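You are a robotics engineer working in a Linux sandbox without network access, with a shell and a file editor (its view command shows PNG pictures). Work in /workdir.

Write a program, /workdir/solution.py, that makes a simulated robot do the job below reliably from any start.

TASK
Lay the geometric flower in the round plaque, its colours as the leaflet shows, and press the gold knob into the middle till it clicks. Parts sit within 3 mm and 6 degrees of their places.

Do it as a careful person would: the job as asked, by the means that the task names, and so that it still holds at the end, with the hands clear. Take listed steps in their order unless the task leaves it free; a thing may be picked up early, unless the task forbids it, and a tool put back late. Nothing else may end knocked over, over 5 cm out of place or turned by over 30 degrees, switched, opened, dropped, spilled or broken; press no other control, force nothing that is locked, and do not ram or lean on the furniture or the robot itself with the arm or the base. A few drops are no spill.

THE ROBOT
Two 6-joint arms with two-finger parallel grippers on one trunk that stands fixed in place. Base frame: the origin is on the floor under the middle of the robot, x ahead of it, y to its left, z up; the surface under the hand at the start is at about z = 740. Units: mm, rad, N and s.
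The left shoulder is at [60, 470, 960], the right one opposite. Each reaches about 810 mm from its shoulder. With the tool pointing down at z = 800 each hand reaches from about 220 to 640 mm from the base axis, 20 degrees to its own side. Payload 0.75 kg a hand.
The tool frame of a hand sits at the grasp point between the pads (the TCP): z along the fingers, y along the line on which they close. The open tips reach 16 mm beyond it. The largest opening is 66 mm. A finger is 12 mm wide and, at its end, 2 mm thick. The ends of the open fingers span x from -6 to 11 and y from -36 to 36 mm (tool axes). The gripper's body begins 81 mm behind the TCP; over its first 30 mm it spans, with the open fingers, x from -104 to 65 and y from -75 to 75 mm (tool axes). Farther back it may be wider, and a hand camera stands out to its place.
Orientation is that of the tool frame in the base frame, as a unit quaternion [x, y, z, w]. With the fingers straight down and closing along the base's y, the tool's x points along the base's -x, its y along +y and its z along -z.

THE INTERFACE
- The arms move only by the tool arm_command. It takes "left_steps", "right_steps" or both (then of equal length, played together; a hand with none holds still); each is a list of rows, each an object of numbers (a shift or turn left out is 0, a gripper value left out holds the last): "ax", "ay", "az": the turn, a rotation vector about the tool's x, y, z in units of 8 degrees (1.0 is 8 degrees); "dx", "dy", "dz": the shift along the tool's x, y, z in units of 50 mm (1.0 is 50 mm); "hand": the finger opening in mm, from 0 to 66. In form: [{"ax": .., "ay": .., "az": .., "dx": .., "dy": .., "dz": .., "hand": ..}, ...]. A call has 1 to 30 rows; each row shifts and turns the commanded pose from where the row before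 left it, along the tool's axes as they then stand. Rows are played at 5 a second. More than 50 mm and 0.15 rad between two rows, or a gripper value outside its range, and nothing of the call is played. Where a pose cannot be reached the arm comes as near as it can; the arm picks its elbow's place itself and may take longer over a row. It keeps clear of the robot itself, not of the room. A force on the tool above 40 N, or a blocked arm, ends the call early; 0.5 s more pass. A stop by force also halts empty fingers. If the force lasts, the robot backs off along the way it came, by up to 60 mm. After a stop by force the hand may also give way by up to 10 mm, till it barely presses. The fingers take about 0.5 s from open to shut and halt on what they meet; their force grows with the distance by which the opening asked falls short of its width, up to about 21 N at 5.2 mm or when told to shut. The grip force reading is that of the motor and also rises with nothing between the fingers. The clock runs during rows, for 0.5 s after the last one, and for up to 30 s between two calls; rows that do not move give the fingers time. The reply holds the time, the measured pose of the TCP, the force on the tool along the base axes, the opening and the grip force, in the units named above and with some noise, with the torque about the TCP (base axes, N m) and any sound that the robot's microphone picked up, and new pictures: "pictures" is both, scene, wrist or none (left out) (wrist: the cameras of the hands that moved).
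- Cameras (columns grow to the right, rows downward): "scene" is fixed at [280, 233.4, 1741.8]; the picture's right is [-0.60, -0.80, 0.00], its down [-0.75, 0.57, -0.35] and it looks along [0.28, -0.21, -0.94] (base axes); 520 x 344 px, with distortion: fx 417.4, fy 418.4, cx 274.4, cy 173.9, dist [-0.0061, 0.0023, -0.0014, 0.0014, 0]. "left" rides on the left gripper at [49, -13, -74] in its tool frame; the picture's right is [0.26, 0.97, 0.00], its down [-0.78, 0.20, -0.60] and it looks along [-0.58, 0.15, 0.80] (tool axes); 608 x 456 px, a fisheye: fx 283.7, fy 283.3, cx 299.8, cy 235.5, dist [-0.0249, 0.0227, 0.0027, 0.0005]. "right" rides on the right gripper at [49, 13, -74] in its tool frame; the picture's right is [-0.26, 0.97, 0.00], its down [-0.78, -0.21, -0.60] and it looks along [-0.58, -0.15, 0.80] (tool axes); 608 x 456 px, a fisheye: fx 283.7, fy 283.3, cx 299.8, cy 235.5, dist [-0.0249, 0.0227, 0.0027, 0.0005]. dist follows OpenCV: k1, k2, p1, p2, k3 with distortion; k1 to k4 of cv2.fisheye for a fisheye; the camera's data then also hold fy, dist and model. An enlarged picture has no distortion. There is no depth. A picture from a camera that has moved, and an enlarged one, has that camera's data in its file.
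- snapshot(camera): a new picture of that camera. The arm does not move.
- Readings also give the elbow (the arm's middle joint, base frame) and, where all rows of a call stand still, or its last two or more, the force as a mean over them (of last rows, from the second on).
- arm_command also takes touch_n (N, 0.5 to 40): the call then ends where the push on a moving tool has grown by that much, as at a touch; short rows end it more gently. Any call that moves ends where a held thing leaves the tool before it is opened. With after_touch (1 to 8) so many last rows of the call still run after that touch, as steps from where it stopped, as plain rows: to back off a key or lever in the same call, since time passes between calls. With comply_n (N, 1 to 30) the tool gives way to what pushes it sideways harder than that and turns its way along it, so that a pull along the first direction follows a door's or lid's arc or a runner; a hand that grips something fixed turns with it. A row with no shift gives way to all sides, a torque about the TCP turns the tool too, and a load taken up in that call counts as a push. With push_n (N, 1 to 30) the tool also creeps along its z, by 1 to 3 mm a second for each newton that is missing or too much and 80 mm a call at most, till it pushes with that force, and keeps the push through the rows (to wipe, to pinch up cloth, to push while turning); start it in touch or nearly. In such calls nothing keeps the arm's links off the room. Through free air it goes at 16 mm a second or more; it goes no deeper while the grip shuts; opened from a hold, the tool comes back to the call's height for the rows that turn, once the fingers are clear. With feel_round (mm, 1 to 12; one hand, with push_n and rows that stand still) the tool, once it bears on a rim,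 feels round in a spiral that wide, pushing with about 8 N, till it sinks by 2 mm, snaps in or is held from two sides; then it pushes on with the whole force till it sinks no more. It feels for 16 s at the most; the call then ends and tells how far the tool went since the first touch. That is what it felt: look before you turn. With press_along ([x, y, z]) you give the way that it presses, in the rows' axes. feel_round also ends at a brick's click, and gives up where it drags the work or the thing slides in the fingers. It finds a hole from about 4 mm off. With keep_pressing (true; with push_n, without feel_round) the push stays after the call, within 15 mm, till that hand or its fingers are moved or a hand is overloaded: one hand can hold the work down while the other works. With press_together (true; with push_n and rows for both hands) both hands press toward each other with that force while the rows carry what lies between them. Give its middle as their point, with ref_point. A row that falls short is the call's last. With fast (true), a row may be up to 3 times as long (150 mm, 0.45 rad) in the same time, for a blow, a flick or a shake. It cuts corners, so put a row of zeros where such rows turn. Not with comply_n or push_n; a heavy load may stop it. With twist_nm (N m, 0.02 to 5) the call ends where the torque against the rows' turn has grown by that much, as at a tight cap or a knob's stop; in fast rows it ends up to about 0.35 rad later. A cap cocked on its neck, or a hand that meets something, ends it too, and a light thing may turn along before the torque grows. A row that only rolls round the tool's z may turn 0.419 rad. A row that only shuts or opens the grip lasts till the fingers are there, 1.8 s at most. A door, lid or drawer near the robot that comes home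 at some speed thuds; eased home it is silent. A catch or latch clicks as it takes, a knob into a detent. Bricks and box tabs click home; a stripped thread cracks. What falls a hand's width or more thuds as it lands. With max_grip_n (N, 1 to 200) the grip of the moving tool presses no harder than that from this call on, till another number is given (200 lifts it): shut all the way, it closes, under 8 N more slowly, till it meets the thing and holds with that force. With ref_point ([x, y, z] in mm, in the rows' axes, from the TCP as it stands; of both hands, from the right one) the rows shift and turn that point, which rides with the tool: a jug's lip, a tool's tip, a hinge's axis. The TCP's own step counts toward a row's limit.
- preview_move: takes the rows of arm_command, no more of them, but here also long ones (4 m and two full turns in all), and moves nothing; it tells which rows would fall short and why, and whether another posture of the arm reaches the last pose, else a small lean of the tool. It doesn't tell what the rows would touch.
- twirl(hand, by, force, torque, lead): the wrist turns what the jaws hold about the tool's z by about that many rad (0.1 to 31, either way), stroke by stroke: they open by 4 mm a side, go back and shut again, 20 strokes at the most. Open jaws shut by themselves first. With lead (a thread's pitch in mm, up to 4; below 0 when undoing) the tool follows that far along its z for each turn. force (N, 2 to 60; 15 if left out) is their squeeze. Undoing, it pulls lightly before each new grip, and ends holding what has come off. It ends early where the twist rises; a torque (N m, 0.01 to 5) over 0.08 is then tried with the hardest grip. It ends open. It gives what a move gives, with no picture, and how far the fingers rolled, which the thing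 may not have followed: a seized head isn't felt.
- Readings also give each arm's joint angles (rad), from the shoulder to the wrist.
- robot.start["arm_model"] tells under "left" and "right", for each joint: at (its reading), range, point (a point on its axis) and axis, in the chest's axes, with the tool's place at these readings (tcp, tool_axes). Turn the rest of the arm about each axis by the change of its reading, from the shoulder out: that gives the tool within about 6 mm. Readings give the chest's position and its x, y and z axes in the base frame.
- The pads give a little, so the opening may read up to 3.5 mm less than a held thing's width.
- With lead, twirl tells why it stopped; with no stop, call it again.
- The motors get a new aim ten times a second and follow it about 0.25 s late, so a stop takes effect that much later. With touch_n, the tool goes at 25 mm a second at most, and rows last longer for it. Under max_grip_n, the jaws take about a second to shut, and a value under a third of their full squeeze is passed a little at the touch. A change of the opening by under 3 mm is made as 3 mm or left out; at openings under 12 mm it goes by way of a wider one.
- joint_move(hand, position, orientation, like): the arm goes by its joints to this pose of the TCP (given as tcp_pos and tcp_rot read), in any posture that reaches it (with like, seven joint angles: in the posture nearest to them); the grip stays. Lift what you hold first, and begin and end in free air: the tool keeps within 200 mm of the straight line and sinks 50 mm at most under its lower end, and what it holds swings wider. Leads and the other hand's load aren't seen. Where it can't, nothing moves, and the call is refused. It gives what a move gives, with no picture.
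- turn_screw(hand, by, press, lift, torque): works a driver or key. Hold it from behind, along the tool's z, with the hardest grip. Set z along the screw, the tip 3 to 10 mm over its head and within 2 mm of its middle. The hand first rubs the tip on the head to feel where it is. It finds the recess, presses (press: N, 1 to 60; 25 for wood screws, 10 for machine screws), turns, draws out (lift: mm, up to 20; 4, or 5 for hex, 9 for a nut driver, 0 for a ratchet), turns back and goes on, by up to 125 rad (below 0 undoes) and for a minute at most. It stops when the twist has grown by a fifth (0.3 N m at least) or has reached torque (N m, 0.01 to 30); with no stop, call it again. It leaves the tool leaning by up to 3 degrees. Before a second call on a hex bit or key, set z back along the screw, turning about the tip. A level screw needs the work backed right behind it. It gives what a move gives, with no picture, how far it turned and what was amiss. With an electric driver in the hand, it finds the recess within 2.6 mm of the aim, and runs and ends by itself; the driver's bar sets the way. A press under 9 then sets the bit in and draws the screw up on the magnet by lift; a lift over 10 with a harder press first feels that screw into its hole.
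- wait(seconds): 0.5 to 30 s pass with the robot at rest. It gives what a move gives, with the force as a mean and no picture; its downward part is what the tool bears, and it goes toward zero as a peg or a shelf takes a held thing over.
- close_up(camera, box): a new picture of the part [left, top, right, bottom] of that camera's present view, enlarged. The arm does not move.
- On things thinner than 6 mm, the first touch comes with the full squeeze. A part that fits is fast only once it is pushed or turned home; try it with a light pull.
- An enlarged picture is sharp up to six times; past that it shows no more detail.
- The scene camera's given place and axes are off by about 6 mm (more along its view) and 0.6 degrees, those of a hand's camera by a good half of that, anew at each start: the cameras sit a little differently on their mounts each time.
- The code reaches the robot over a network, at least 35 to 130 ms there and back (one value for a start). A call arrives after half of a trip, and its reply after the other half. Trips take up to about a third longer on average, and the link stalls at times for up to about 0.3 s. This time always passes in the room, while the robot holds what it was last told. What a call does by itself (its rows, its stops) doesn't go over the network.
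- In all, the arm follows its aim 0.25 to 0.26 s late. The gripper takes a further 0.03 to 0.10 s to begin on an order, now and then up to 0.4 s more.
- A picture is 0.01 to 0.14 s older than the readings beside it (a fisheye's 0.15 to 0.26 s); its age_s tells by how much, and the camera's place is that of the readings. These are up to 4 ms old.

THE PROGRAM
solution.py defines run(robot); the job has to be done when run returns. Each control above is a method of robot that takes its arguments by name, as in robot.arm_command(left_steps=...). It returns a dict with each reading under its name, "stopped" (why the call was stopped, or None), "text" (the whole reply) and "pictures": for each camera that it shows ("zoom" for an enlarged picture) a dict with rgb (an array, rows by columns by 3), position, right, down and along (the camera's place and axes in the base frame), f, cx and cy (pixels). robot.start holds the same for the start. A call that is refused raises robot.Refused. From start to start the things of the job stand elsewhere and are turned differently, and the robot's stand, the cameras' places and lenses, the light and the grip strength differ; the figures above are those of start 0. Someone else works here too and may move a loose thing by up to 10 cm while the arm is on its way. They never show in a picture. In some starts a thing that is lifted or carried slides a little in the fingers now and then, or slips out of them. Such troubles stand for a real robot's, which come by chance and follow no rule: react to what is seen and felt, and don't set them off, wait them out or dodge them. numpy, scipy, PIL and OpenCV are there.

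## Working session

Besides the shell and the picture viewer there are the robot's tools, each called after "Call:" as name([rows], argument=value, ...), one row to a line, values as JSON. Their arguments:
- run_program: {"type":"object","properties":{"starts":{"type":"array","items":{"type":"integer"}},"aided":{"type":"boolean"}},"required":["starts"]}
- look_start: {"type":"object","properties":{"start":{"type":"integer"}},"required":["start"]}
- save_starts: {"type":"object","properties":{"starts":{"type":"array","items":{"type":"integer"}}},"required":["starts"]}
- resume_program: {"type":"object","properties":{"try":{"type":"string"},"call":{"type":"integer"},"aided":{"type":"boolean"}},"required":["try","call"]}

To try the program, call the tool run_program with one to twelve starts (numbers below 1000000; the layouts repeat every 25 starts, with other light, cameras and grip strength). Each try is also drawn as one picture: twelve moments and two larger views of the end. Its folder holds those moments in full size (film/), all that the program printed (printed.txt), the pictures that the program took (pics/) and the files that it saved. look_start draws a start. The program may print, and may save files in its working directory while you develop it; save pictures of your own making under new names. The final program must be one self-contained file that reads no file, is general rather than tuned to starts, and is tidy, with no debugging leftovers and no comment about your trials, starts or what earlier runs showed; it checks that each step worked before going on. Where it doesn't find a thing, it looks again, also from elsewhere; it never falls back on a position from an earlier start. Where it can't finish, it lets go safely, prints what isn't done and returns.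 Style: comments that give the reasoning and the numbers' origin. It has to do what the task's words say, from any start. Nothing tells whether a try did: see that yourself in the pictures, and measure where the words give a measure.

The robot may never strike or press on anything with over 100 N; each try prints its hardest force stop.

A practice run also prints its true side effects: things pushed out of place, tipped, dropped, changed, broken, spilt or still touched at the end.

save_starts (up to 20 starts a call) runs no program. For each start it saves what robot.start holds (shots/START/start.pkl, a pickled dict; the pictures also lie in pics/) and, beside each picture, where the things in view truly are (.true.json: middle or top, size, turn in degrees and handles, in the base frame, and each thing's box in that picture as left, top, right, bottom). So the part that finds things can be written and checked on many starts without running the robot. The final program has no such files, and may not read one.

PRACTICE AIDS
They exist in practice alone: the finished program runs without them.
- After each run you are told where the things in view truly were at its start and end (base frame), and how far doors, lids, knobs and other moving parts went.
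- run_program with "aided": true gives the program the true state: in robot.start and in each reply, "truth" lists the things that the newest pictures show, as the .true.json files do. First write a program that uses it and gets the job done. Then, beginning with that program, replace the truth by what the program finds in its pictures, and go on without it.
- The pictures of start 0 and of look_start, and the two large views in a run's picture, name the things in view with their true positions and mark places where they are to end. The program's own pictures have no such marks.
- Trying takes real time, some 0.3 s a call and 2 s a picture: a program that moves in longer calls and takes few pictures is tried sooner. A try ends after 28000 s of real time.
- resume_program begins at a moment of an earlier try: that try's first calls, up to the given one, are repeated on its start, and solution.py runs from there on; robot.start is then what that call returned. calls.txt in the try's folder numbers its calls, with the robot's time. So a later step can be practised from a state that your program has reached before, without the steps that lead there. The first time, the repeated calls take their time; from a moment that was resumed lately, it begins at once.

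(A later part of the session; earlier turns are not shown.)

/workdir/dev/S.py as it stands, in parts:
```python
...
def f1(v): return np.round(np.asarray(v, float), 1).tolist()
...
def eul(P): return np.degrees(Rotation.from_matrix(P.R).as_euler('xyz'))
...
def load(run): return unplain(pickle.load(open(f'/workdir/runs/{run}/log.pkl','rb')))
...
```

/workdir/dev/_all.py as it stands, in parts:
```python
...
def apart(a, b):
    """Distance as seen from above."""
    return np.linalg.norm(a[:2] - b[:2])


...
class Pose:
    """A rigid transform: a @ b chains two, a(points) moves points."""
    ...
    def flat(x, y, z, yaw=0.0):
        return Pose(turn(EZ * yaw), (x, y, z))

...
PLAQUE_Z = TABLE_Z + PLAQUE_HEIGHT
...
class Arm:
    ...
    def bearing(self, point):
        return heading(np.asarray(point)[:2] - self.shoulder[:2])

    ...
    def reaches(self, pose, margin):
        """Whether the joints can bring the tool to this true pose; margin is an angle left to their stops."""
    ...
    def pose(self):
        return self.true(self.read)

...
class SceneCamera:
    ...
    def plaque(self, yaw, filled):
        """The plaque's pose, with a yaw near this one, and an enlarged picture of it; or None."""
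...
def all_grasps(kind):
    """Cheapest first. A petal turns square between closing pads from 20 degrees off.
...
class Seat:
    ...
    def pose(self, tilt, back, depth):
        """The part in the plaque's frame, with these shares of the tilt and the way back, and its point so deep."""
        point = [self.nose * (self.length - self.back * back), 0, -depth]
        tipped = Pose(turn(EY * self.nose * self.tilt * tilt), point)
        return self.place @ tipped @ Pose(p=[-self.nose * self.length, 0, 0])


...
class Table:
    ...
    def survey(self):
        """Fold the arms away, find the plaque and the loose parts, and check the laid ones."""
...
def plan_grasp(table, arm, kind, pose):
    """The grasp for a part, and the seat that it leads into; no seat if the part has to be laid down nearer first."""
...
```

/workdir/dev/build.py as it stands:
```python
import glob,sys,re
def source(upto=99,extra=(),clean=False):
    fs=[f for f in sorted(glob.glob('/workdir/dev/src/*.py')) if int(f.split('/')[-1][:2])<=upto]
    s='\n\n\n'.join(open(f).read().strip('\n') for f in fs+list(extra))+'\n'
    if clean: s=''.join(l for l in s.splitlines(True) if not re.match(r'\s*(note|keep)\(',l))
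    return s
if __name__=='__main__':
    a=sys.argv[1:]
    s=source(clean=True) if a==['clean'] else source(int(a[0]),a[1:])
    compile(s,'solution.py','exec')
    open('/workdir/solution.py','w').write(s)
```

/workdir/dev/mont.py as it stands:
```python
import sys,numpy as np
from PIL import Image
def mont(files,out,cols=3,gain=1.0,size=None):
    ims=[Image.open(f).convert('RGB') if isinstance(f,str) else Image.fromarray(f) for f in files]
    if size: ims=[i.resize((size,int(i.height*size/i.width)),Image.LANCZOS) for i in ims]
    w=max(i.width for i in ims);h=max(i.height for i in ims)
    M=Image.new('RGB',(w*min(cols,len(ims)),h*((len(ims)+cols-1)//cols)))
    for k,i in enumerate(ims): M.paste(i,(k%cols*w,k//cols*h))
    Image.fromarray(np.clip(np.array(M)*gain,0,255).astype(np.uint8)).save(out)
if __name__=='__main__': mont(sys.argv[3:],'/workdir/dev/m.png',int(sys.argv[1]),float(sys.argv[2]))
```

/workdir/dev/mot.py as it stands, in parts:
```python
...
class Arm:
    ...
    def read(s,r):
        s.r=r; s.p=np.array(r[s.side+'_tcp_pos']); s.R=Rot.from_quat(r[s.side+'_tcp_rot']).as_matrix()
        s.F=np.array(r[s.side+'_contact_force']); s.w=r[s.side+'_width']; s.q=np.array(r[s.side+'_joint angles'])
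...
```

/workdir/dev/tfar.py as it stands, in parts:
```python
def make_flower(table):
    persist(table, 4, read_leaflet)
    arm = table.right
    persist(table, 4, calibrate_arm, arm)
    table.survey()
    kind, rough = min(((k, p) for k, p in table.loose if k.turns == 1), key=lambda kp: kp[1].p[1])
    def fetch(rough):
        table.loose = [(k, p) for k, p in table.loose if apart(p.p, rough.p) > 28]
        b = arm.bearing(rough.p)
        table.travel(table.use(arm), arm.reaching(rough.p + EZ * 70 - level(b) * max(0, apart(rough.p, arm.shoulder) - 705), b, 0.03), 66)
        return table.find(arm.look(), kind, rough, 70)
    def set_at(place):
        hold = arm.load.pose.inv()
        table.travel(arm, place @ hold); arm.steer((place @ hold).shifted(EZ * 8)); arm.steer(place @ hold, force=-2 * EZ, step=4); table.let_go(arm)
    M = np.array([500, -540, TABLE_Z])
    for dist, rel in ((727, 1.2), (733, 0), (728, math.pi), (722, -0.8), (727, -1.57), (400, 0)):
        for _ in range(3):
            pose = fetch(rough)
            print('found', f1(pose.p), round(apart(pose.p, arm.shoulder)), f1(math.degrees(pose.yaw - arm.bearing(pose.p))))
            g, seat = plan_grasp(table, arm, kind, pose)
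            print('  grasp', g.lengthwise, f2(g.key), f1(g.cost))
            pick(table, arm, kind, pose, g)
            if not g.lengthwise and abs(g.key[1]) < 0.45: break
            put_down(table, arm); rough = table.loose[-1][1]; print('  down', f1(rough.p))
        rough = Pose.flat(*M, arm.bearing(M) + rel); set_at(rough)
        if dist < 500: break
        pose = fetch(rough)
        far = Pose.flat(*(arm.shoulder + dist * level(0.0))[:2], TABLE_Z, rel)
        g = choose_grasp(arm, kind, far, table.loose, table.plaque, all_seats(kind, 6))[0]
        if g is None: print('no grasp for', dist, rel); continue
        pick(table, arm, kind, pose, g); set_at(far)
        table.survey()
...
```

Call:
run_program(starts=[93,64])

```text
start 93: the program crashed; ended at 152 s after 88 calls; force stops 0; side effects: none; picture: runs/034_start93/film.png
truly, at the start (base frame, mm): round plaque middle [552.0, 43.0, 751.0], turned -90.0 degrees; yellow petal middle [469.0, 360.0, 754.0], turned 11.0 degrees; teal petal middle [473.0, 296.0, 754.0], turned -1.0 degrees; yellow petal middle [600.0, 383.0, 754.0], turned 92.0 degrees; teal petal middle [477.0, 233.0, 754.0], turned 7.0 degrees; yellow petal middle [620.0, 215.0, 754.0], turned 119.0 degrees; teal petal middle [564.0, 311.0, 754.0], turned 40.0 degrees; blue petal middle [672.0, -154.0, 752.0], turned 93.0 degrees; green petal middle [469.0, -167.0, 754.0], turned 100.0 degrees; blue petal middle [541.0, -143.0, 754.0], turned 25.0 degrees; green petal middle [524.0, -286.0, 754.0], turned 42.0 degrees; blue petal middle [650.0, -325.0, 754.0], turned 149.0 degrees; green petal middle [600.0, -257.0, 754.0], turned -167.0 degrees; gold knob middle [548.0, 250.0, 756.0], turned -89.0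 degrees; slim petal board middle [543.0, 301.0, 743.0], turned -86.0 degrees; wide petal board middle [549.0, -233.0, 743.0], turned -88.0 degrees
truly, at the end (base frame, mm): round plaque middle [552.0, 43.0, 751.0], turned -90.0 degrees; yellow petal middle [469.0, 360.0, 754.0], turned 11.0 degrees; teal petal middle [473.0, 296.0, 754.0], turned -1.0 degrees; yellow petal middle [600.0, 383.0, 754.0], turned 92.0 degrees; teal petal middle [477.0, 233.0, 754.0], turned 7.0 degrees; yellow petal middle [620.0, 215.0, 754.0], turned 119.0 degrees; teal petal middle [564.0, 311.0, 754.0], turned 40.0 degrees; blue petal middle [673.0, -154.0, 752.0], turned 93.0 degrees; green petal middle [469.0, -167.0, 754.0], turned 100.0 degrees; blue petal middle [541.0, -143.0, 754.0], turned 25.0 degrees; green petal middle [524.0, -286.0, 754.0], turned 42.0 degrees; blue petal middle [402.0, -331.0, 749.0], turned 125.0 degrees; green petal middle [600.0, -257.0, 754.0], turned -167.0 degrees; gold knob middle [548.0, 250.0, 756.0], turned -89.0 degrees; wide petal board middle [549.0, -233.0, 743.0], turned -88.0 degrees
found [652.9, -316.9, 745.0] 612 134.2
  grasp False [0.0, 0.7] 1.5
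  down [405.0, -320.0, 740.0]
found [406.8, -321.3, 736.9] 377 104.0
  grasp False [0.0, 0.7] 1.5
  down [405.0, -320.0, 740.0]
found [406.0, -320.2, 736.8] 377 102.7
  grasp False [0.0, 0.7] 1.5
  down [405.0, -320.0, 740.0]
calls 88 t 152.5
Traceback (most recent call last):
  File "solution.py", line 2143, in run
    try: _run(Spy(robot))
         ~~~~^^^^^^^^^^^^
  File "solution.py", line 2098, in run
    stage(table)
    ~~~~~^^^^^^^
  File "solution.py", line 2171, in make_flower
    rough = Pose.flat(*M, arm.bearing(M) + rel); set_at(rough)
                                                 ~~~~~~^^^^^^^
  File "solution.py", line 2159, in set_at
    hold = arm.load.pose.inv()
           ^^^^^^^^^^^^^
AttributeError: 'NoneType' object has no attribute 'pose'

start 64: the program ran to its end; ended at 209 s after 120 calls; force stops 0; side effects: none; picture: runs/034_start64/film.png
truly, at the start (base frame, mm): round plaque middle [547.0, 45.0, 751.0], turned -90.0 degrees; yellow petal middle [478.0, 369.0, 754.0], turned 7.0 degrees; teal petal middle [478.0, 305.0, 754.0], turned -5.0 degrees; yellow petal middle [645.0, 351.0, 754.0], turned 167.0 degrees; teal petal middle [478.0, 241.0, 754.0], turned 3.0 degrees; yellow petal middle [585.0, 252.0, 754.0], turned -130.0 degrees; teal petal middle [633.0, 415.0, 752.0], turned -138.0 degrees; blue petal middle [505.0, -140.0, 754.0], turned -58.0 degrees; green petal middle [508.0, -227.0, 754.0], turned -178.0 degrees; blue petal middle [650.0, -161.0, 754.0], turned -56.0 degrees; green petal middle [452.0, -292.0, 754.0], turned 0.0 degrees; blue petal middle [563.0, -293.0, 754.0], turned 54.0 degrees; green petal middle [671.0, -286.0, 754.0], turned 114.0 degrees; gold knob middle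 [673.0, 274.0, 754.0], turned 165.0 degrees; wide petal board middle [552.0, -221.0, 743.0], turned -83.0 degrees; slim petal board middle [548.0, 305.0, 743.0], turned -90.0 degrees
truly, at the end (base frame, mm): round plaque middle [547.0, 45.0, 751.0], turned -90.0 degrees; yellow petal middle [478.0, 369.0, 754.0], turned 7.0 degrees; teal petal middle [478.0, 305.0, 754.0], turned -5.0 degrees; yellow petal middle [645.0, 351.0, 754.0], turned 167.0 degrees; teal petal middle [478.0, 241.0, 754.0], turned 3.0 degrees; yellow petal middle [585.0, 252.0, 754.0], turned -130.0 degrees; teal petal middle [633.0, 415.0, 752.0], turned -138.0 degrees; blue petal middle [505.0, -140.0, 754.0], turned -58.0 degrees; green petal middle [508.0, -227.0, 754.0], turned -178.0 degrees; blue petal middle [650.0, -161.0, 754.0], turned -56.0 degrees; green petal middle [484.0, -551.0, 749.0], turned -8.0 degrees; blue petal middle [563.0, -293.0, 754.0], turned 54.0 degrees; green petal middle [671.0, -286.0, 754.0], turned 114.0 degrees; gold knob middle [673.0, 274.0, 754.0], turned 165.0 degrees
found [463.9, -291.6, 742.8] 441 -23.6
  grasp False [3.14, 0.28] 0.2
case 727 1.2 listed [717]
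found [785.7, -471.7, 735.2] 726 69.3
  grasp True [3.14, 0.84] 5.1
  down [405.0, -420.0, 740.0]
found [407.0, -418.0, 737.2] 351 11.9
  grasp False [3.14, 0.28] 0.9
Giving up: a hand fell short of its way
Looking again: a hand fell short of its way
Not laid: yellow petal, yellow petal, yellow petal, teal petal, teal petal, teal petal, blue petal, blue petal, blue petal, green petal, green petal, green petal, gold knob
The knob has not clicked.
calls 120 t 207.7
```

```bash
cd /workdir; awk '$1>=88' runs/034_start64/notes.txt | grep -v -E "fits" | cut -c1-260; cd dev; python3 - <<'E'
from S import *
for e in load('034_start64'):
    if e['n']>=96 and e['tag']=='steer': print(e['n'],'goal',f1(e['goal'].p),'read',f1(e['read'].p),f1(eul(e['read'])))
E
```

```text
89 pick err [-0.1, -0.6, -0.9]
90 width 54.7
91 PUT DOWN [405.0, -420.0, 740.0]
99 find green petal [407.0, -418.0, 737.2] [0.0, -0.0, 20.5] 0.89
99 PLAN green petal pocket 9 direct True lengthwise False [3.14, 0.28] cost 1.9 opening 53.7
102 find green petal [406.0, -418.2, 736.9] [0.0, -0.0, 20.0] 0.94
104 pick err [-0.6, 0.6, 0.2]
105 width 34.9
108 TEXT ['right hand out of reach, approached as far as the arm can: row 4 (row 4: joint 6 at its end (1 is at the shoulder); short by 8.0 mm and 0.017 rad)'] ['stopped', 'text', 'time_s', 'chest position', 'chest axes', 'pictures']
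108 PUT DOWN [405.0, -420.0, 740.0]
109 TEXT ['right hand out of reach, approached as far as the arm can: row 2 (row 2: joint 6 at its end (1 is at the shoulder); short by 10.0 mm and 0.017 rad)'] ['stopped', 'text', 'time_s', 'chest position', 'chest axes', 'pictures']
109 TROUBLE a hand fell short of its way 
116 scene plaque 758 [550.4, 44.7, 762.0] [0.0, 0.0, 30.5]
97 goal [386.7, -417.1, 811.3] read [387.6, -417.4, 811.5] [-178.1, 45.8, 109.9]
98 goal [402.5, -421.7, 821.6] read [400.1, -420.2, 820.4] [177.4, 0.2, -171.6]
100 goal [406.6, -415.4, 819.8] read [406.3, -416.6, 819.7] [-177.1, 15.1, 31.0]
101 goal [406.7, -415.8, 788.2] read [406.3, -415.9, 788.8] [-177.1, 14.8, 30.8]
103 goal [405.8, -416.1, 779.9] read [405.0, -415.8, 779.6] [-177.3, 14.6, 30.2]
104 goal [405.8, -416.3, 765.8] read [405.2, -415.7, 766.0] [-177.3, 15.0, 29.7]
106 goal [405.9, -414.9, 819.8] read [405.7, -415.9, 818.4] [-177.5, 14.8, 29.5]
107 goal [501.7, -541.9, 820.5] read [499.2, -543.7, 815.8] [-175.4, 15.9, -6.0]
110 goal [499.1, -546.7, 798.2] read [500.6, -552.5, 801.7] [-176.3, 15.6, -6.3]
112 goal [500.8, -552.5, 820.3] read [505.5, -558.9, 834.3] [-177.3, 14.3, -6.5]
```

```bash
cd /workdir; grep -l "out of reach, appr" runs/02[3-9]*/notes.txt runs/03*/notes.txt; grep -h "out of reach, appr" runs/02[6-9]*/notes.txt runs/03[0-3]*/notes.txt | cut -c1-200; cd dev; python3 - <<'E'
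s=open('tfar.py').read()
s=s.replace("    table.survey()\n    kind","    table.survey(); table.plaque = Pose.flat(365, 0, PLAQUE_Z, table.plaque.yaw)\n    kind")
s=s.replace("""            g, seat = plan_grasp(table, arm, kind, pose)
""","""            g, seat = plan_grasp(table, arm, kind, pose)
            if apart(pose.p, arm.shoulder) < 500 and dist > 500:
                P = Pose.flat(*M, arm.bearing(M) + rel)
                g = next(g for g in all_grasps(kind) if arm.reaches(pose @ g.approach, 0.05) and arm.reaches(P @ g.hold, 0.08))
""")
s=s.replace("abs(g.key[1]) < 0.45: break","abs(g.key[1]) < 0.45 and arm.reaches(Pose.flat(*M, arm.bearing(M) + rel) @ g.hold, 0.05): break")
s=s.replace("        table.survey()\n        near","        table.survey(); table.plaque = Pose.flat(365, 0, PLAQUE_Z, table.plaque.yaw)\n        near")
s=s.replace("((727, 1.2), (733, 0), (728, math.pi), (722, -0.8), (727, -1.57), (400, 0))","((727, 1.2), (731, 0), (728, math.pi), (722, -0.8), (727, -1.57), (400, 1))")
open('tfar.py','w').write(s)
E
python3 build.py 99 dbg.py tfar.py
```

```text
runs/034_start64/notes.txt
```

Call:
run_program(starts=[93,64])

```text
start 93: the program ran to its end; ended at 200 s after 123 calls; force stops 0; side effects: none; picture: runs/035_start93/film.png
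truly, at the start (base frame, mm): round plaque middle [552.0, 43.0, 751.0], turned -90.0 degrees; yellow petal middle [469.0, 360.0, 754.0], turned 11.0 degrees; teal petal middle [473.0, 296.0, 754.0], turned -1.0 degrees; yellow petal middle [600.0, 383.0, 754.0], turned 92.0 degrees; teal petal middle [477.0, 233.0, 754.0], turned 7.0 degrees; yellow petal middle [620.0, 215.0, 754.0], turned 119.0 degrees; teal petal middle [564.0, 311.0, 754.0], turned 40.0 degrees; blue petal middle [672.0, -154.0, 752.0], turned 93.0 degrees; green petal middle [469.0, -167.0, 754.0], turned 100.0 degrees; blue petal middle [541.0, -143.0, 754.0], turned 25.0 degrees; green petal middle [524.0, -286.0, 754.0], turned 42.0 degrees; blue petal middle [650.0, -325.0, 754.0], turned 149.0 degrees; green petal middle [600.0, -257.0, 754.0], turned -167.0 degrees; gold knob middle [548.0, 250.0, 756.0], turned -89.0 degrees; slim petal board middle [543.0, 301.0, 743.0], turned -86.0 degrees; wide petal board middle [549.0, -233.0, 743.0], turned -88.0 degrees
truly, at the end (base frame, mm): round plaque middle [552.0, 43.0, 751.0], turned -90.0 degrees; yellow petal middle [469.0, 360.0, 754.0], turned 11.0 degrees; teal petal middle [473.0, 296.0, 754.0], turned -1.0 degrees; yellow petal middle [600.0, 383.0, 754.0], turned 92.0 degrees; teal petal middle [477.0, 233.0, 754.0], turned 7.0 degrees; yellow petal middle [620.0, 215.0, 754.0], turned 119.0 degrees; teal petal middle [564.0, 311.0, 754.0], turned 40.0 degrees; blue petal middle [673.0, -154.0, 752.0], turned 93.0 degrees; green petal middle [469.0, -167.0, 754.0], turned 100.0 degrees; blue petal middle [541.0, -143.0, 754.0], turned 25.0 degrees; green petal middle [524.0, -286.0, 754.0], turned 42.0 degrees; blue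 petal middle [481.0, -542.0, 749.0], turned -9.0 degrees; green petal middle [600.0, -257.0, 754.0], turned -167.0 degrees; gold knob middle [548.0, 250.0, 756.0], turned -89.0 degrees
found [653.5, -316.4, 745.1] 613 134.2
  grasp False [0.0, 0.28] 0.2
case 727 1.2 listed []
found [787.9, -470.2, 738.7] 728 68.6
  grasp True [3.14, 0.84] 5.1
  down [405.0, -420.0, 740.0]
found [407.1, -417.7, 737.7] 351 11.6
  grasp False [0.0, 0.0] 0.0
Giving up: a hand fell short of its way
Not laid: yellow petal, yellow petal, yellow petal, teal petal, teal petal, teal petal, blue petal, blue petal, blue petal, green petal, green petal, green petal, gold knob
The knob has not clicked.
calls 123 t 199.2

start 64: the program ran to its end; ended at 194 s after 122 calls; force stops 0; side effects: none; picture: runs/035_start64/film.png
truly, at the start (base frame, mm): round plaque middle [547.0, 45.0, 751.0], turned -90.0 degrees; yellow petal middle [478.0, 369.0, 754.0], turned 7.0 degrees; teal petal middle [478.0, 305.0, 754.0], turned -5.0 degrees; yellow petal middle [645.0, 351.0, 754.0], turned 167.0 degrees; teal petal middle [478.0, 241.0, 754.0], turned 3.0 degrees; yellow petal middle [585.0, 252.0, 754.0], turned -130.0 degrees; teal petal middle [633.0, 415.0, 752.0], turned -138.0 degrees; blue petal middle [505.0, -140.0, 754.0], turned -58.0 degrees; green petal middle [508.0, -227.0, 754.0], turned -178.0 degrees; blue petal middle [650.0, -161.0, 754.0], turned -56.0 degrees; green petal middle [452.0, -292.0, 754.0], turned 0.0 degrees; blue petal middle [563.0, -293.0, 754.0], turned 54.0 degrees; green petal middle [671.0, -286.0, 754.0], turned 114.0 degrees; gold knob middle [673.0, 274.0, 754.0], turned 165.0 degrees; wide petal board middle [552.0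, -221.0, 743.0], turned -83.0 degrees; slim petal board middle [548.0, 305.0, 743.0], turned -90.0 degrees
truly, at the end (base frame, mm): round plaque middle [547.0, 45.0, 751.0], turned -90.0 degrees; yellow petal middle [478.0, 369.0, 754.0], turned 7.0 degrees; teal petal middle [478.0, 305.0, 754.0], turned -5.0 degrees; yellow petal middle [645.0, 351.0, 754.0], turned 167.0 degrees; teal petal middle [478.0, 241.0, 754.0], turned 3.0 degrees; yellow petal middle [585.0, 252.0, 754.0], turned -130.0 degrees; teal petal middle [633.0, 415.0, 752.0], turned -138.0 degrees; blue petal middle [505.0, -140.0, 754.0], turned -58.0 degrees; green petal middle [508.0, -227.0, 754.0], turned -178.0 degrees; blue petal middle [650.0, -161.0, 754.0], turned -56.0 degrees; green petal middle [488.0, -539.0, 749.0], turned -10.0 degrees; blue petal middle [563.0, -293.0, 754.0], turned 54.0 degrees; green petal middle [671.0, -286.0, 754.0], turned 114.0 degrees; gold knob middle [673.0, 274.0, 754.0], turned 165.0 degrees
found [464.2, -291.4, 742.4] 442 -23.5
  grasp False [0.0, 0.0] 0.0
case 727 1.2 listed [720]
found [789.7, -470.1, 735.3] 730 70.0
  grasp True [3.14, 0.84] 5.1
  down [405.0, -420.0, 740.0]
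found [402.5, -418.4, 736.2] 346 13.2
  grasp False [0.0, 0.0] 0.0
Giving up: a hand fell short of its way
Not laid: yellow petal, yellow petal, yellow petal, teal petal, teal petal, teal petal, blue petal, blue petal, blue petal, green petal, green petal, green petal, gold knob
The knob has not clicked.
calls 122 t 193.0
```

```bash
cd /workdir; ls; ls dev dev/src; ls runs | tail -30; wc -l dev/src/*
```

```text
dev
pics
runs
shots
solution.py
start0
dev:
M.pkl
S.py
_all.py
acc.pkl
acc2.pkl
build.py
c1.py
c2.py
c3.py
c3_old.txt
c4.py
cam.py
d1.py
d2.py
d3.py
dbg.py
e1.py
e2.py
e3.py
e4.py
ed.py
g1.py
ins.py
k1.py
k1.txt
k2.py
k3.py
k4.py
k5.py
k6.py
k7.py
k8.py
k9.py
kin_006_start13.pkl
kin_006_start4.pkl
kn.py
l1.py
m.png
mont.py
mot.py
old70.py
pf.py
pf2.py
pl1.py
r.png
r1.py
r2.py
rect.py
sheet.py
sheet0.png
sheet18.png
sheet9.png
sol020.py
src
src_020
src_022
src_030
src_old
strips.pkl
summ.py
t.py
tcorr.py
tfar.py
tpush.py
und.py
v1.py
v2.py
x1.py
x2.py
x3.py
x4.py
x5.py
x6.py
y1.py
y2.py
y3.py
y4.py
z.png

dev/src:
10_geom.py
20_shapes.py
30_plaque.py
40_parts.py
50_arm.py
55_calib.py
60_scene.py
62_leaflet.py
65_grasp.py
70_job.py
75_slide.py
80_lay.py
90_run.py
030_start29
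030_start30
030_start33
030_start34
030_start35
030_start40
030_start43
030_start44
031_start33
031_start40
032_start27
032_start43
032_start52
032_start58
032_start68
032_start93
033_start27
033_start56
033_start57
033_start61
033_start62
033_start63
033_start64
033_start66
033_start67
033_start93
034_start64
034_start93
035_start64
035_start93
   144 dev/src/10_geom.py
    51 dev/src/20_shapes.py
   172 dev/src/30_plaque.py
   317 dev/src/40_parts.py
   278 dev/src/50_arm.py
    69 dev/src/55_calib.py
    84 dev/src/60_scene.py
    47 dev/src/62_leaflet.py
   144 dev/src/65_grasp.py
   182 dev/src/70_job.py
   154 dev/src/75_slide.py
   332 dev/src/80_lay.py
   109 dev/src/90_run.py
  2083 total
```

```bash
cd /workdir; for d in runs/035_*; do echo == $d; tail -40 $d/notes.txt | cut -c1-220; tail -10 $d/printed.txt | cut -c1-220; done; cat dev/tfar.py
```

```text
== runs/035_start64
29 feel 1.6 [-3.1, -3.4, 5.4]
30 feel 0.3 [-2.0, -3.4, 9.0]
30 pressed [-0.2, 0.5, 2.3] [2.2, 2.3, 10.8] [-2.0, -3.4, 9.0]
31 plaque 0 232 [0.6, 1.5, -0.2] [-0.0, -0.0, -0.0]
32 right dq [0.79, -0.42, 0.62, -3.08, 0.25, 2.86] shift [6.9, 5.0, -6.3] cam [-0.19, -0.25, 0.0] [1.3, -2.6, -4.4] res [1.1, 0.5, 0.6, 1.1, 1.0, 0.7, 0.3]
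35 scene plaque 762 [550.5, 44.7, 761.9] [0.0, 0.0, 30.5]
37 scene plaque 761 [550.4, 44.7, 762.0] [0.0, 0.0, 30.5]
44    fits ([-0.6, 0.4, 1.0], [2.5, 0.4, 0.3], 0.89) 0.9
44 find green petal [464.2, -291.4, 742.4] [0.0, -0.0, 0.4] 0.9
44 PLAN green petal pocket 11 direct True lengthwise False [0.0, -0.21] cost 0.1 opening 51.9
47    fits ([0.4, -0.0, 0.0], [-0.7, -2.9, -0.1], 0.98) 0.97
47 find green petal [464.0, -291.6, 743.2] [-0.0, -0.0, 1.0] 0.97
49 pick err [-0.7, -0.4, -1.0]
50 width 34.9
59    fits ([-0.1, -0.0, 0.4], [-1.4, 0.2, 0.1], 1.0) 0.99
59 find green petal [498.9, -540.7, 736.1] [-0.0, 0.0, 60.4] 0.99
62    fits ([0.2, 0.1, 0.4], [-0.5, -1.6, 0.2], 0.97) 0.97
62 find green petal [497.4, -538.4, 735.5] [-0.0, -0.0, 60.8] 0.97
64 pick err [1.2, 0.4, 0.4]
65 width 54.7
75 scene plaque 761 [550.4, 44.7, 762.0] [0.0, 0.0, 30.5]
82    fits ([-0.1, 0.3, 0.2], [0.9, -0.3, 0.2], 0.97) 0.94
82 find green petal [789.7, -470.1, 735.3] [0.0, 0.0, 70.0] 0.94
82 PLAN green petal pocket 11 direct False lengthwise True [3.14, 0.84] cost 11.4 opening 66.0
86    fits ([0.0, 0.3, 0.1], [0.4, 0.2, -0.2], 0.95) 0.92
86 find green petal [789.0, -469.6, 736.4] [0.0, 0.0, 69.8] 0.92
88 pick err [-0.3, -0.5, -0.3]
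89 width 54.7
90 PUT DOWN [405.0, -420.0, 740.0]
98    fits ([0.6, 0.2, -0.6], [1.5, -1.6, 0.1], 0.92) 0.92
98 find green petal [402.5, -418.4, 736.2] [0.0, -0.0, 21.8] 0.92
98 PLAN green petal pocket 11 direct True lengthwise False [0.0, -0.21] cost 0.1 opening 51.9
101    fits ([0.2, 0.0, 0.0], [-0.4, -2.0, -0.1], 0.93) 0.92
101 find green petal [402.5, -417.9, 736.8] [0.0, -0.0, 21.9] 0.92
103 pick err [-1.6, 1.0, -0.3]
104 width 34.9
113    fits ([0.1, -0.1, 0.6], [-1.3, -2.6, -0.2], 0.94) 0.95
113 find green petal [499.0, -539.7, 737.0] [-0.0, -0.0, -9.1] 0.95
114 TEXT ["right hand out of reach, approached as far as the arm can: row 6 (row 6: the arm can't take that pose from this posture; short by 1.0 mm and 0.087 rad)"] ['stopped', 'text', 'time_s', 'chest position', 'chest 
118 scene plaque 759 [550.4, 44.7, 762.0] [0.0, 0.0, 30.5]
case 727 1.2 listed [720]
found [789.7, -470.1, 735.3] 730 70.0
  grasp True [3.14, 0.84] 5.1
  down [405.0, -420.0, 740.0]
found [402.5, -418.4, 736.2] 346 13.2
  grasp False [0.0, 0.0] 0.0
Giving up: a hand fell short of its way
Not laid: yellow petal, yellow petal, yellow petal, teal petal, teal petal, teal petal, blue petal, blue petal, blue petal, green petal, green petal, green petal, gold knob
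The knob has not clicked.
calls 122 t 193.0
== runs/035_start93
37 scene plaque 771 [558.9, 45.1, 762.1] [0.0, 0.0, 30.3]
44    fits ([-0.0, -0.1, -0.0], [-0.7, 0.4, 0.1], 0.92) 0.92
44 find blue petal [653.5, -316.4, 745.1] [-0.0, -0.0, 148.7] 0.92
44 PLAN blue petal pocket 10 direct True lengthwise False [0.0, 0.28] cost 0.8 opening 51.9
48    fits ([-0.5, -0.1, 0.7], [-1.1, 1.0, -0.3], 1.0) 1.0
48 find blue petal [651.0, -316.3, 745.6] [-0.0, -0.0, 149.4] 1.0
50 pick err [-0.5, 0.2, -0.0]
51 width 35.0
60    fits ([-0.2, -0.1, -0.0], [-0.9, 1.2, -0.2], 0.94) 0.94
60 find blue petal [498.2, -540.2, 737.8] [-0.0, 0.0, 59.8] 0.94
63    fits ([-0.2, -0.2, 0.2], [-1.4, 0.3, 0.0], 0.93) 0.95
63 find blue petal [495.0, -539.8, 737.1] [-0.0, -0.0, 60.0] 0.95
65 pick err [-0.8, -0.2, -0.3]
66 width 54.5
76 scene plaque 769 [558.9, 45.1, 762.1] [0.0, 0.0, 30.3]
83    fits ([-0.1, 0.0, 0.0], [0.2, 0.5, -0.6], 0.95) 0.95
83 find blue petal [787.9, -470.2, 738.7] [0.0, 0.0, 68.6] 0.95
83 PLAN blue petal pocket 6 direct False lengthwise True [3.14, 0.84] cost 11.4 opening 66.0
87    fits ([0.0, 0.1, 0.0], [0.1, 0.0, -0.0], 0.96) 0.96
87 find blue petal [787.1, -470.1, 739.1] [0.0, 0.0, 68.2] 0.96
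89 pick err [0.2, -0.6, -0.3]
90 width 54.5
91 PUT DOWN [405.0, -420.0, 740.0]
99    fits ([0.7, 0.1, 0.1], [-0.4, -4.4, -0.1], 1.0) 0.96
99 find blue petal [407.1, -417.7, 737.7] [-0.0, -0.0, 20.2] 0.96
99 PLAN blue petal pocket 10 direct True lengthwise False [0.0, 0.0] cost 0.5 opening 51.9
102    fits ([0.3, -0.1, 0.1], [-0.7, -2.4, -0.2], 0.97) 0.98
102 find blue petal [407.0, -417.9, 738.3] [-0.0, -0.0, 20.2] 0.98
104 pick err [-0.1, 0.8, 0.5]
105 width 35.0
114    fits ([0.3, -0.3, 0.2], [-1.5, -2.5, -0.3], 0.74) 0.77
114 find blue petal [498.6, -539.3, 738.8] [-0.0, -0.0, -8.9] 0.77
114    fits ([0.3, -0.3, 0.2], [-1.5, -2.5, -0.3], 0.74) 0.77
114 find blue petal [498.6, -539.3, 738.8] [-0.0, -0.0, -8.9] 0.77
114    fits ([0.3, -0.3, 0.2], [-1.5, -2.4, -0.3], 0.75) 0.77
114 find blue petal [498.6, -539.3, 738.8] [-0.0, -0.0, -8.9] 0.77
114    fits ([0.3, -0.3, 0.2], [-1.5, -2.5, -0.3], 0.74) 0.77
114 find blue petal [498.6, -539.3, 738.8] [-0.0, -0.0, -8.9] 0.77
115 TEXT ["right hand out of reach, approached as far as the arm can: row 6 (row 6: the arm can't take that pose from this posture; short by 2.0 mm and 0.07 rad)"] ['stopped', 'text', 'time_s', 'chest position', 'chest a
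119 scene plaque 773 [558.9, 45.1, 762.1] [0.0, 0.0, 30.3]
case 727 1.2 listed []
found [787.9, -470.2, 738.7] 728 68.6
  grasp True [3.14, 0.84] 5.1
  down [405.0, -420.0, 740.0]
found [407.1, -417.7, 737.7] 351 11.6
  grasp False [0.0, 0.0] 0.0
Giving up: a hand fell short of its way
Not laid: yellow petal, yellow petal, yellow petal, teal petal, teal petal, teal petal, blue petal, blue petal, blue petal, green petal, green petal, green petal, gold knob
The knob has not clicked.
calls 123 t 199.2
def make_flower(table):
    persist(table, 4, read_leaflet)
    arm = table.right
    persist(table, 4, calibrate_arm, arm)
    table.survey(); table.plaque = Pose.flat(365, 0, PLAQUE_Z, table.plaque.yaw)
    kind, rough = min(((k, p) for k, p in table.loose if k.turns == 1), key=lambda kp: kp[1].p[1])
    def fetch(rough):
        table.loose = [(k, p) for k, p in table.loose if apart(p.p, rough.p) > 28]
        b = arm.bearing(rough.p)
        table.travel(table.use(arm), arm.reaching(rough.p + EZ * 70 - level(b) * max(0, apart(rough.p, arm.shoulder) - 705), b, 0.03), 66)
        return table.find(arm.look(), kind, rough, 70)
    def set_at(place):
        hold = arm.load.pose.inv()
        table.travel(arm, place @ hold); arm.steer((place @ hold).shifted(EZ * 8)); arm.steer(place @ hold, force=-2 * EZ, step=4); table.let_go(arm)
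    M = np.array([500, -540, TABLE_Z])
    for dist, rel in ((727, 1.2), (731, 0), (728, math.pi), (722, -0.8), (727, -1.57), (400, 1)):
        for _ in range(3):
            pose = fetch(rough)
            print('found', f1(pose.p), round(apart(pose.p, arm.shoulder)), f1(math.degrees(pose.yaw - arm.bearing(pose.p))))
            g, seat = plan_grasp(table, arm, kind, pose)
            if apart(pose.p, arm.shoulder) < 500 and dist > 500:
                P = Pose.flat(*M, arm.bearing(M) + rel)
                g = next(g for g in all_grasps(kind) if arm.reaches(pose @ g.approach, 0.05) and arm.reaches(P @ g.hold, 0.08))
            print('  grasp', g.lengthwise, f2(g.key), f1(g.cost))
            pick(table, arm, kind, pose, g)
            if not g.lengthwise and abs(g.key[1]) < 0.45 and arm.reaches(Pose.flat(*M, arm.bearing(M) + rel) @ g.hold, 0.05): break
            put_down(table, arm); rough = table.loose[-1][1]; print('  down', f1(rough.p))
        rough = Pose.flat(*M, arm.bearing(M) + rel); set_at(rough)
        if dist < 500: break
        pose = fetch(rough)
        far = Pose.flat(*(arm.shoulder + dist * level(0.0))[:2], TABLE_Z, rel)
        g = choose_grasp(arm, kind, far, table.loose, table.plaque, all_seats(kind, 6))[0]
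        if g is None: print('no grasp for', dist, rel); continue
        pick(table, arm, kind, pose, g); set_at(far)
        table.survey(); table.plaque = Pose.flat(365, 0, PLAQUE_Z, table.plaque.yaw)
        near = [p for k, p in table.loose if apart(p.p, far.p) < 45]
        print('case', dist, rel, 'listed', [round(apart(p.p, arm.shoulder)) for p in near])
        rough = near[0] if near else far
```

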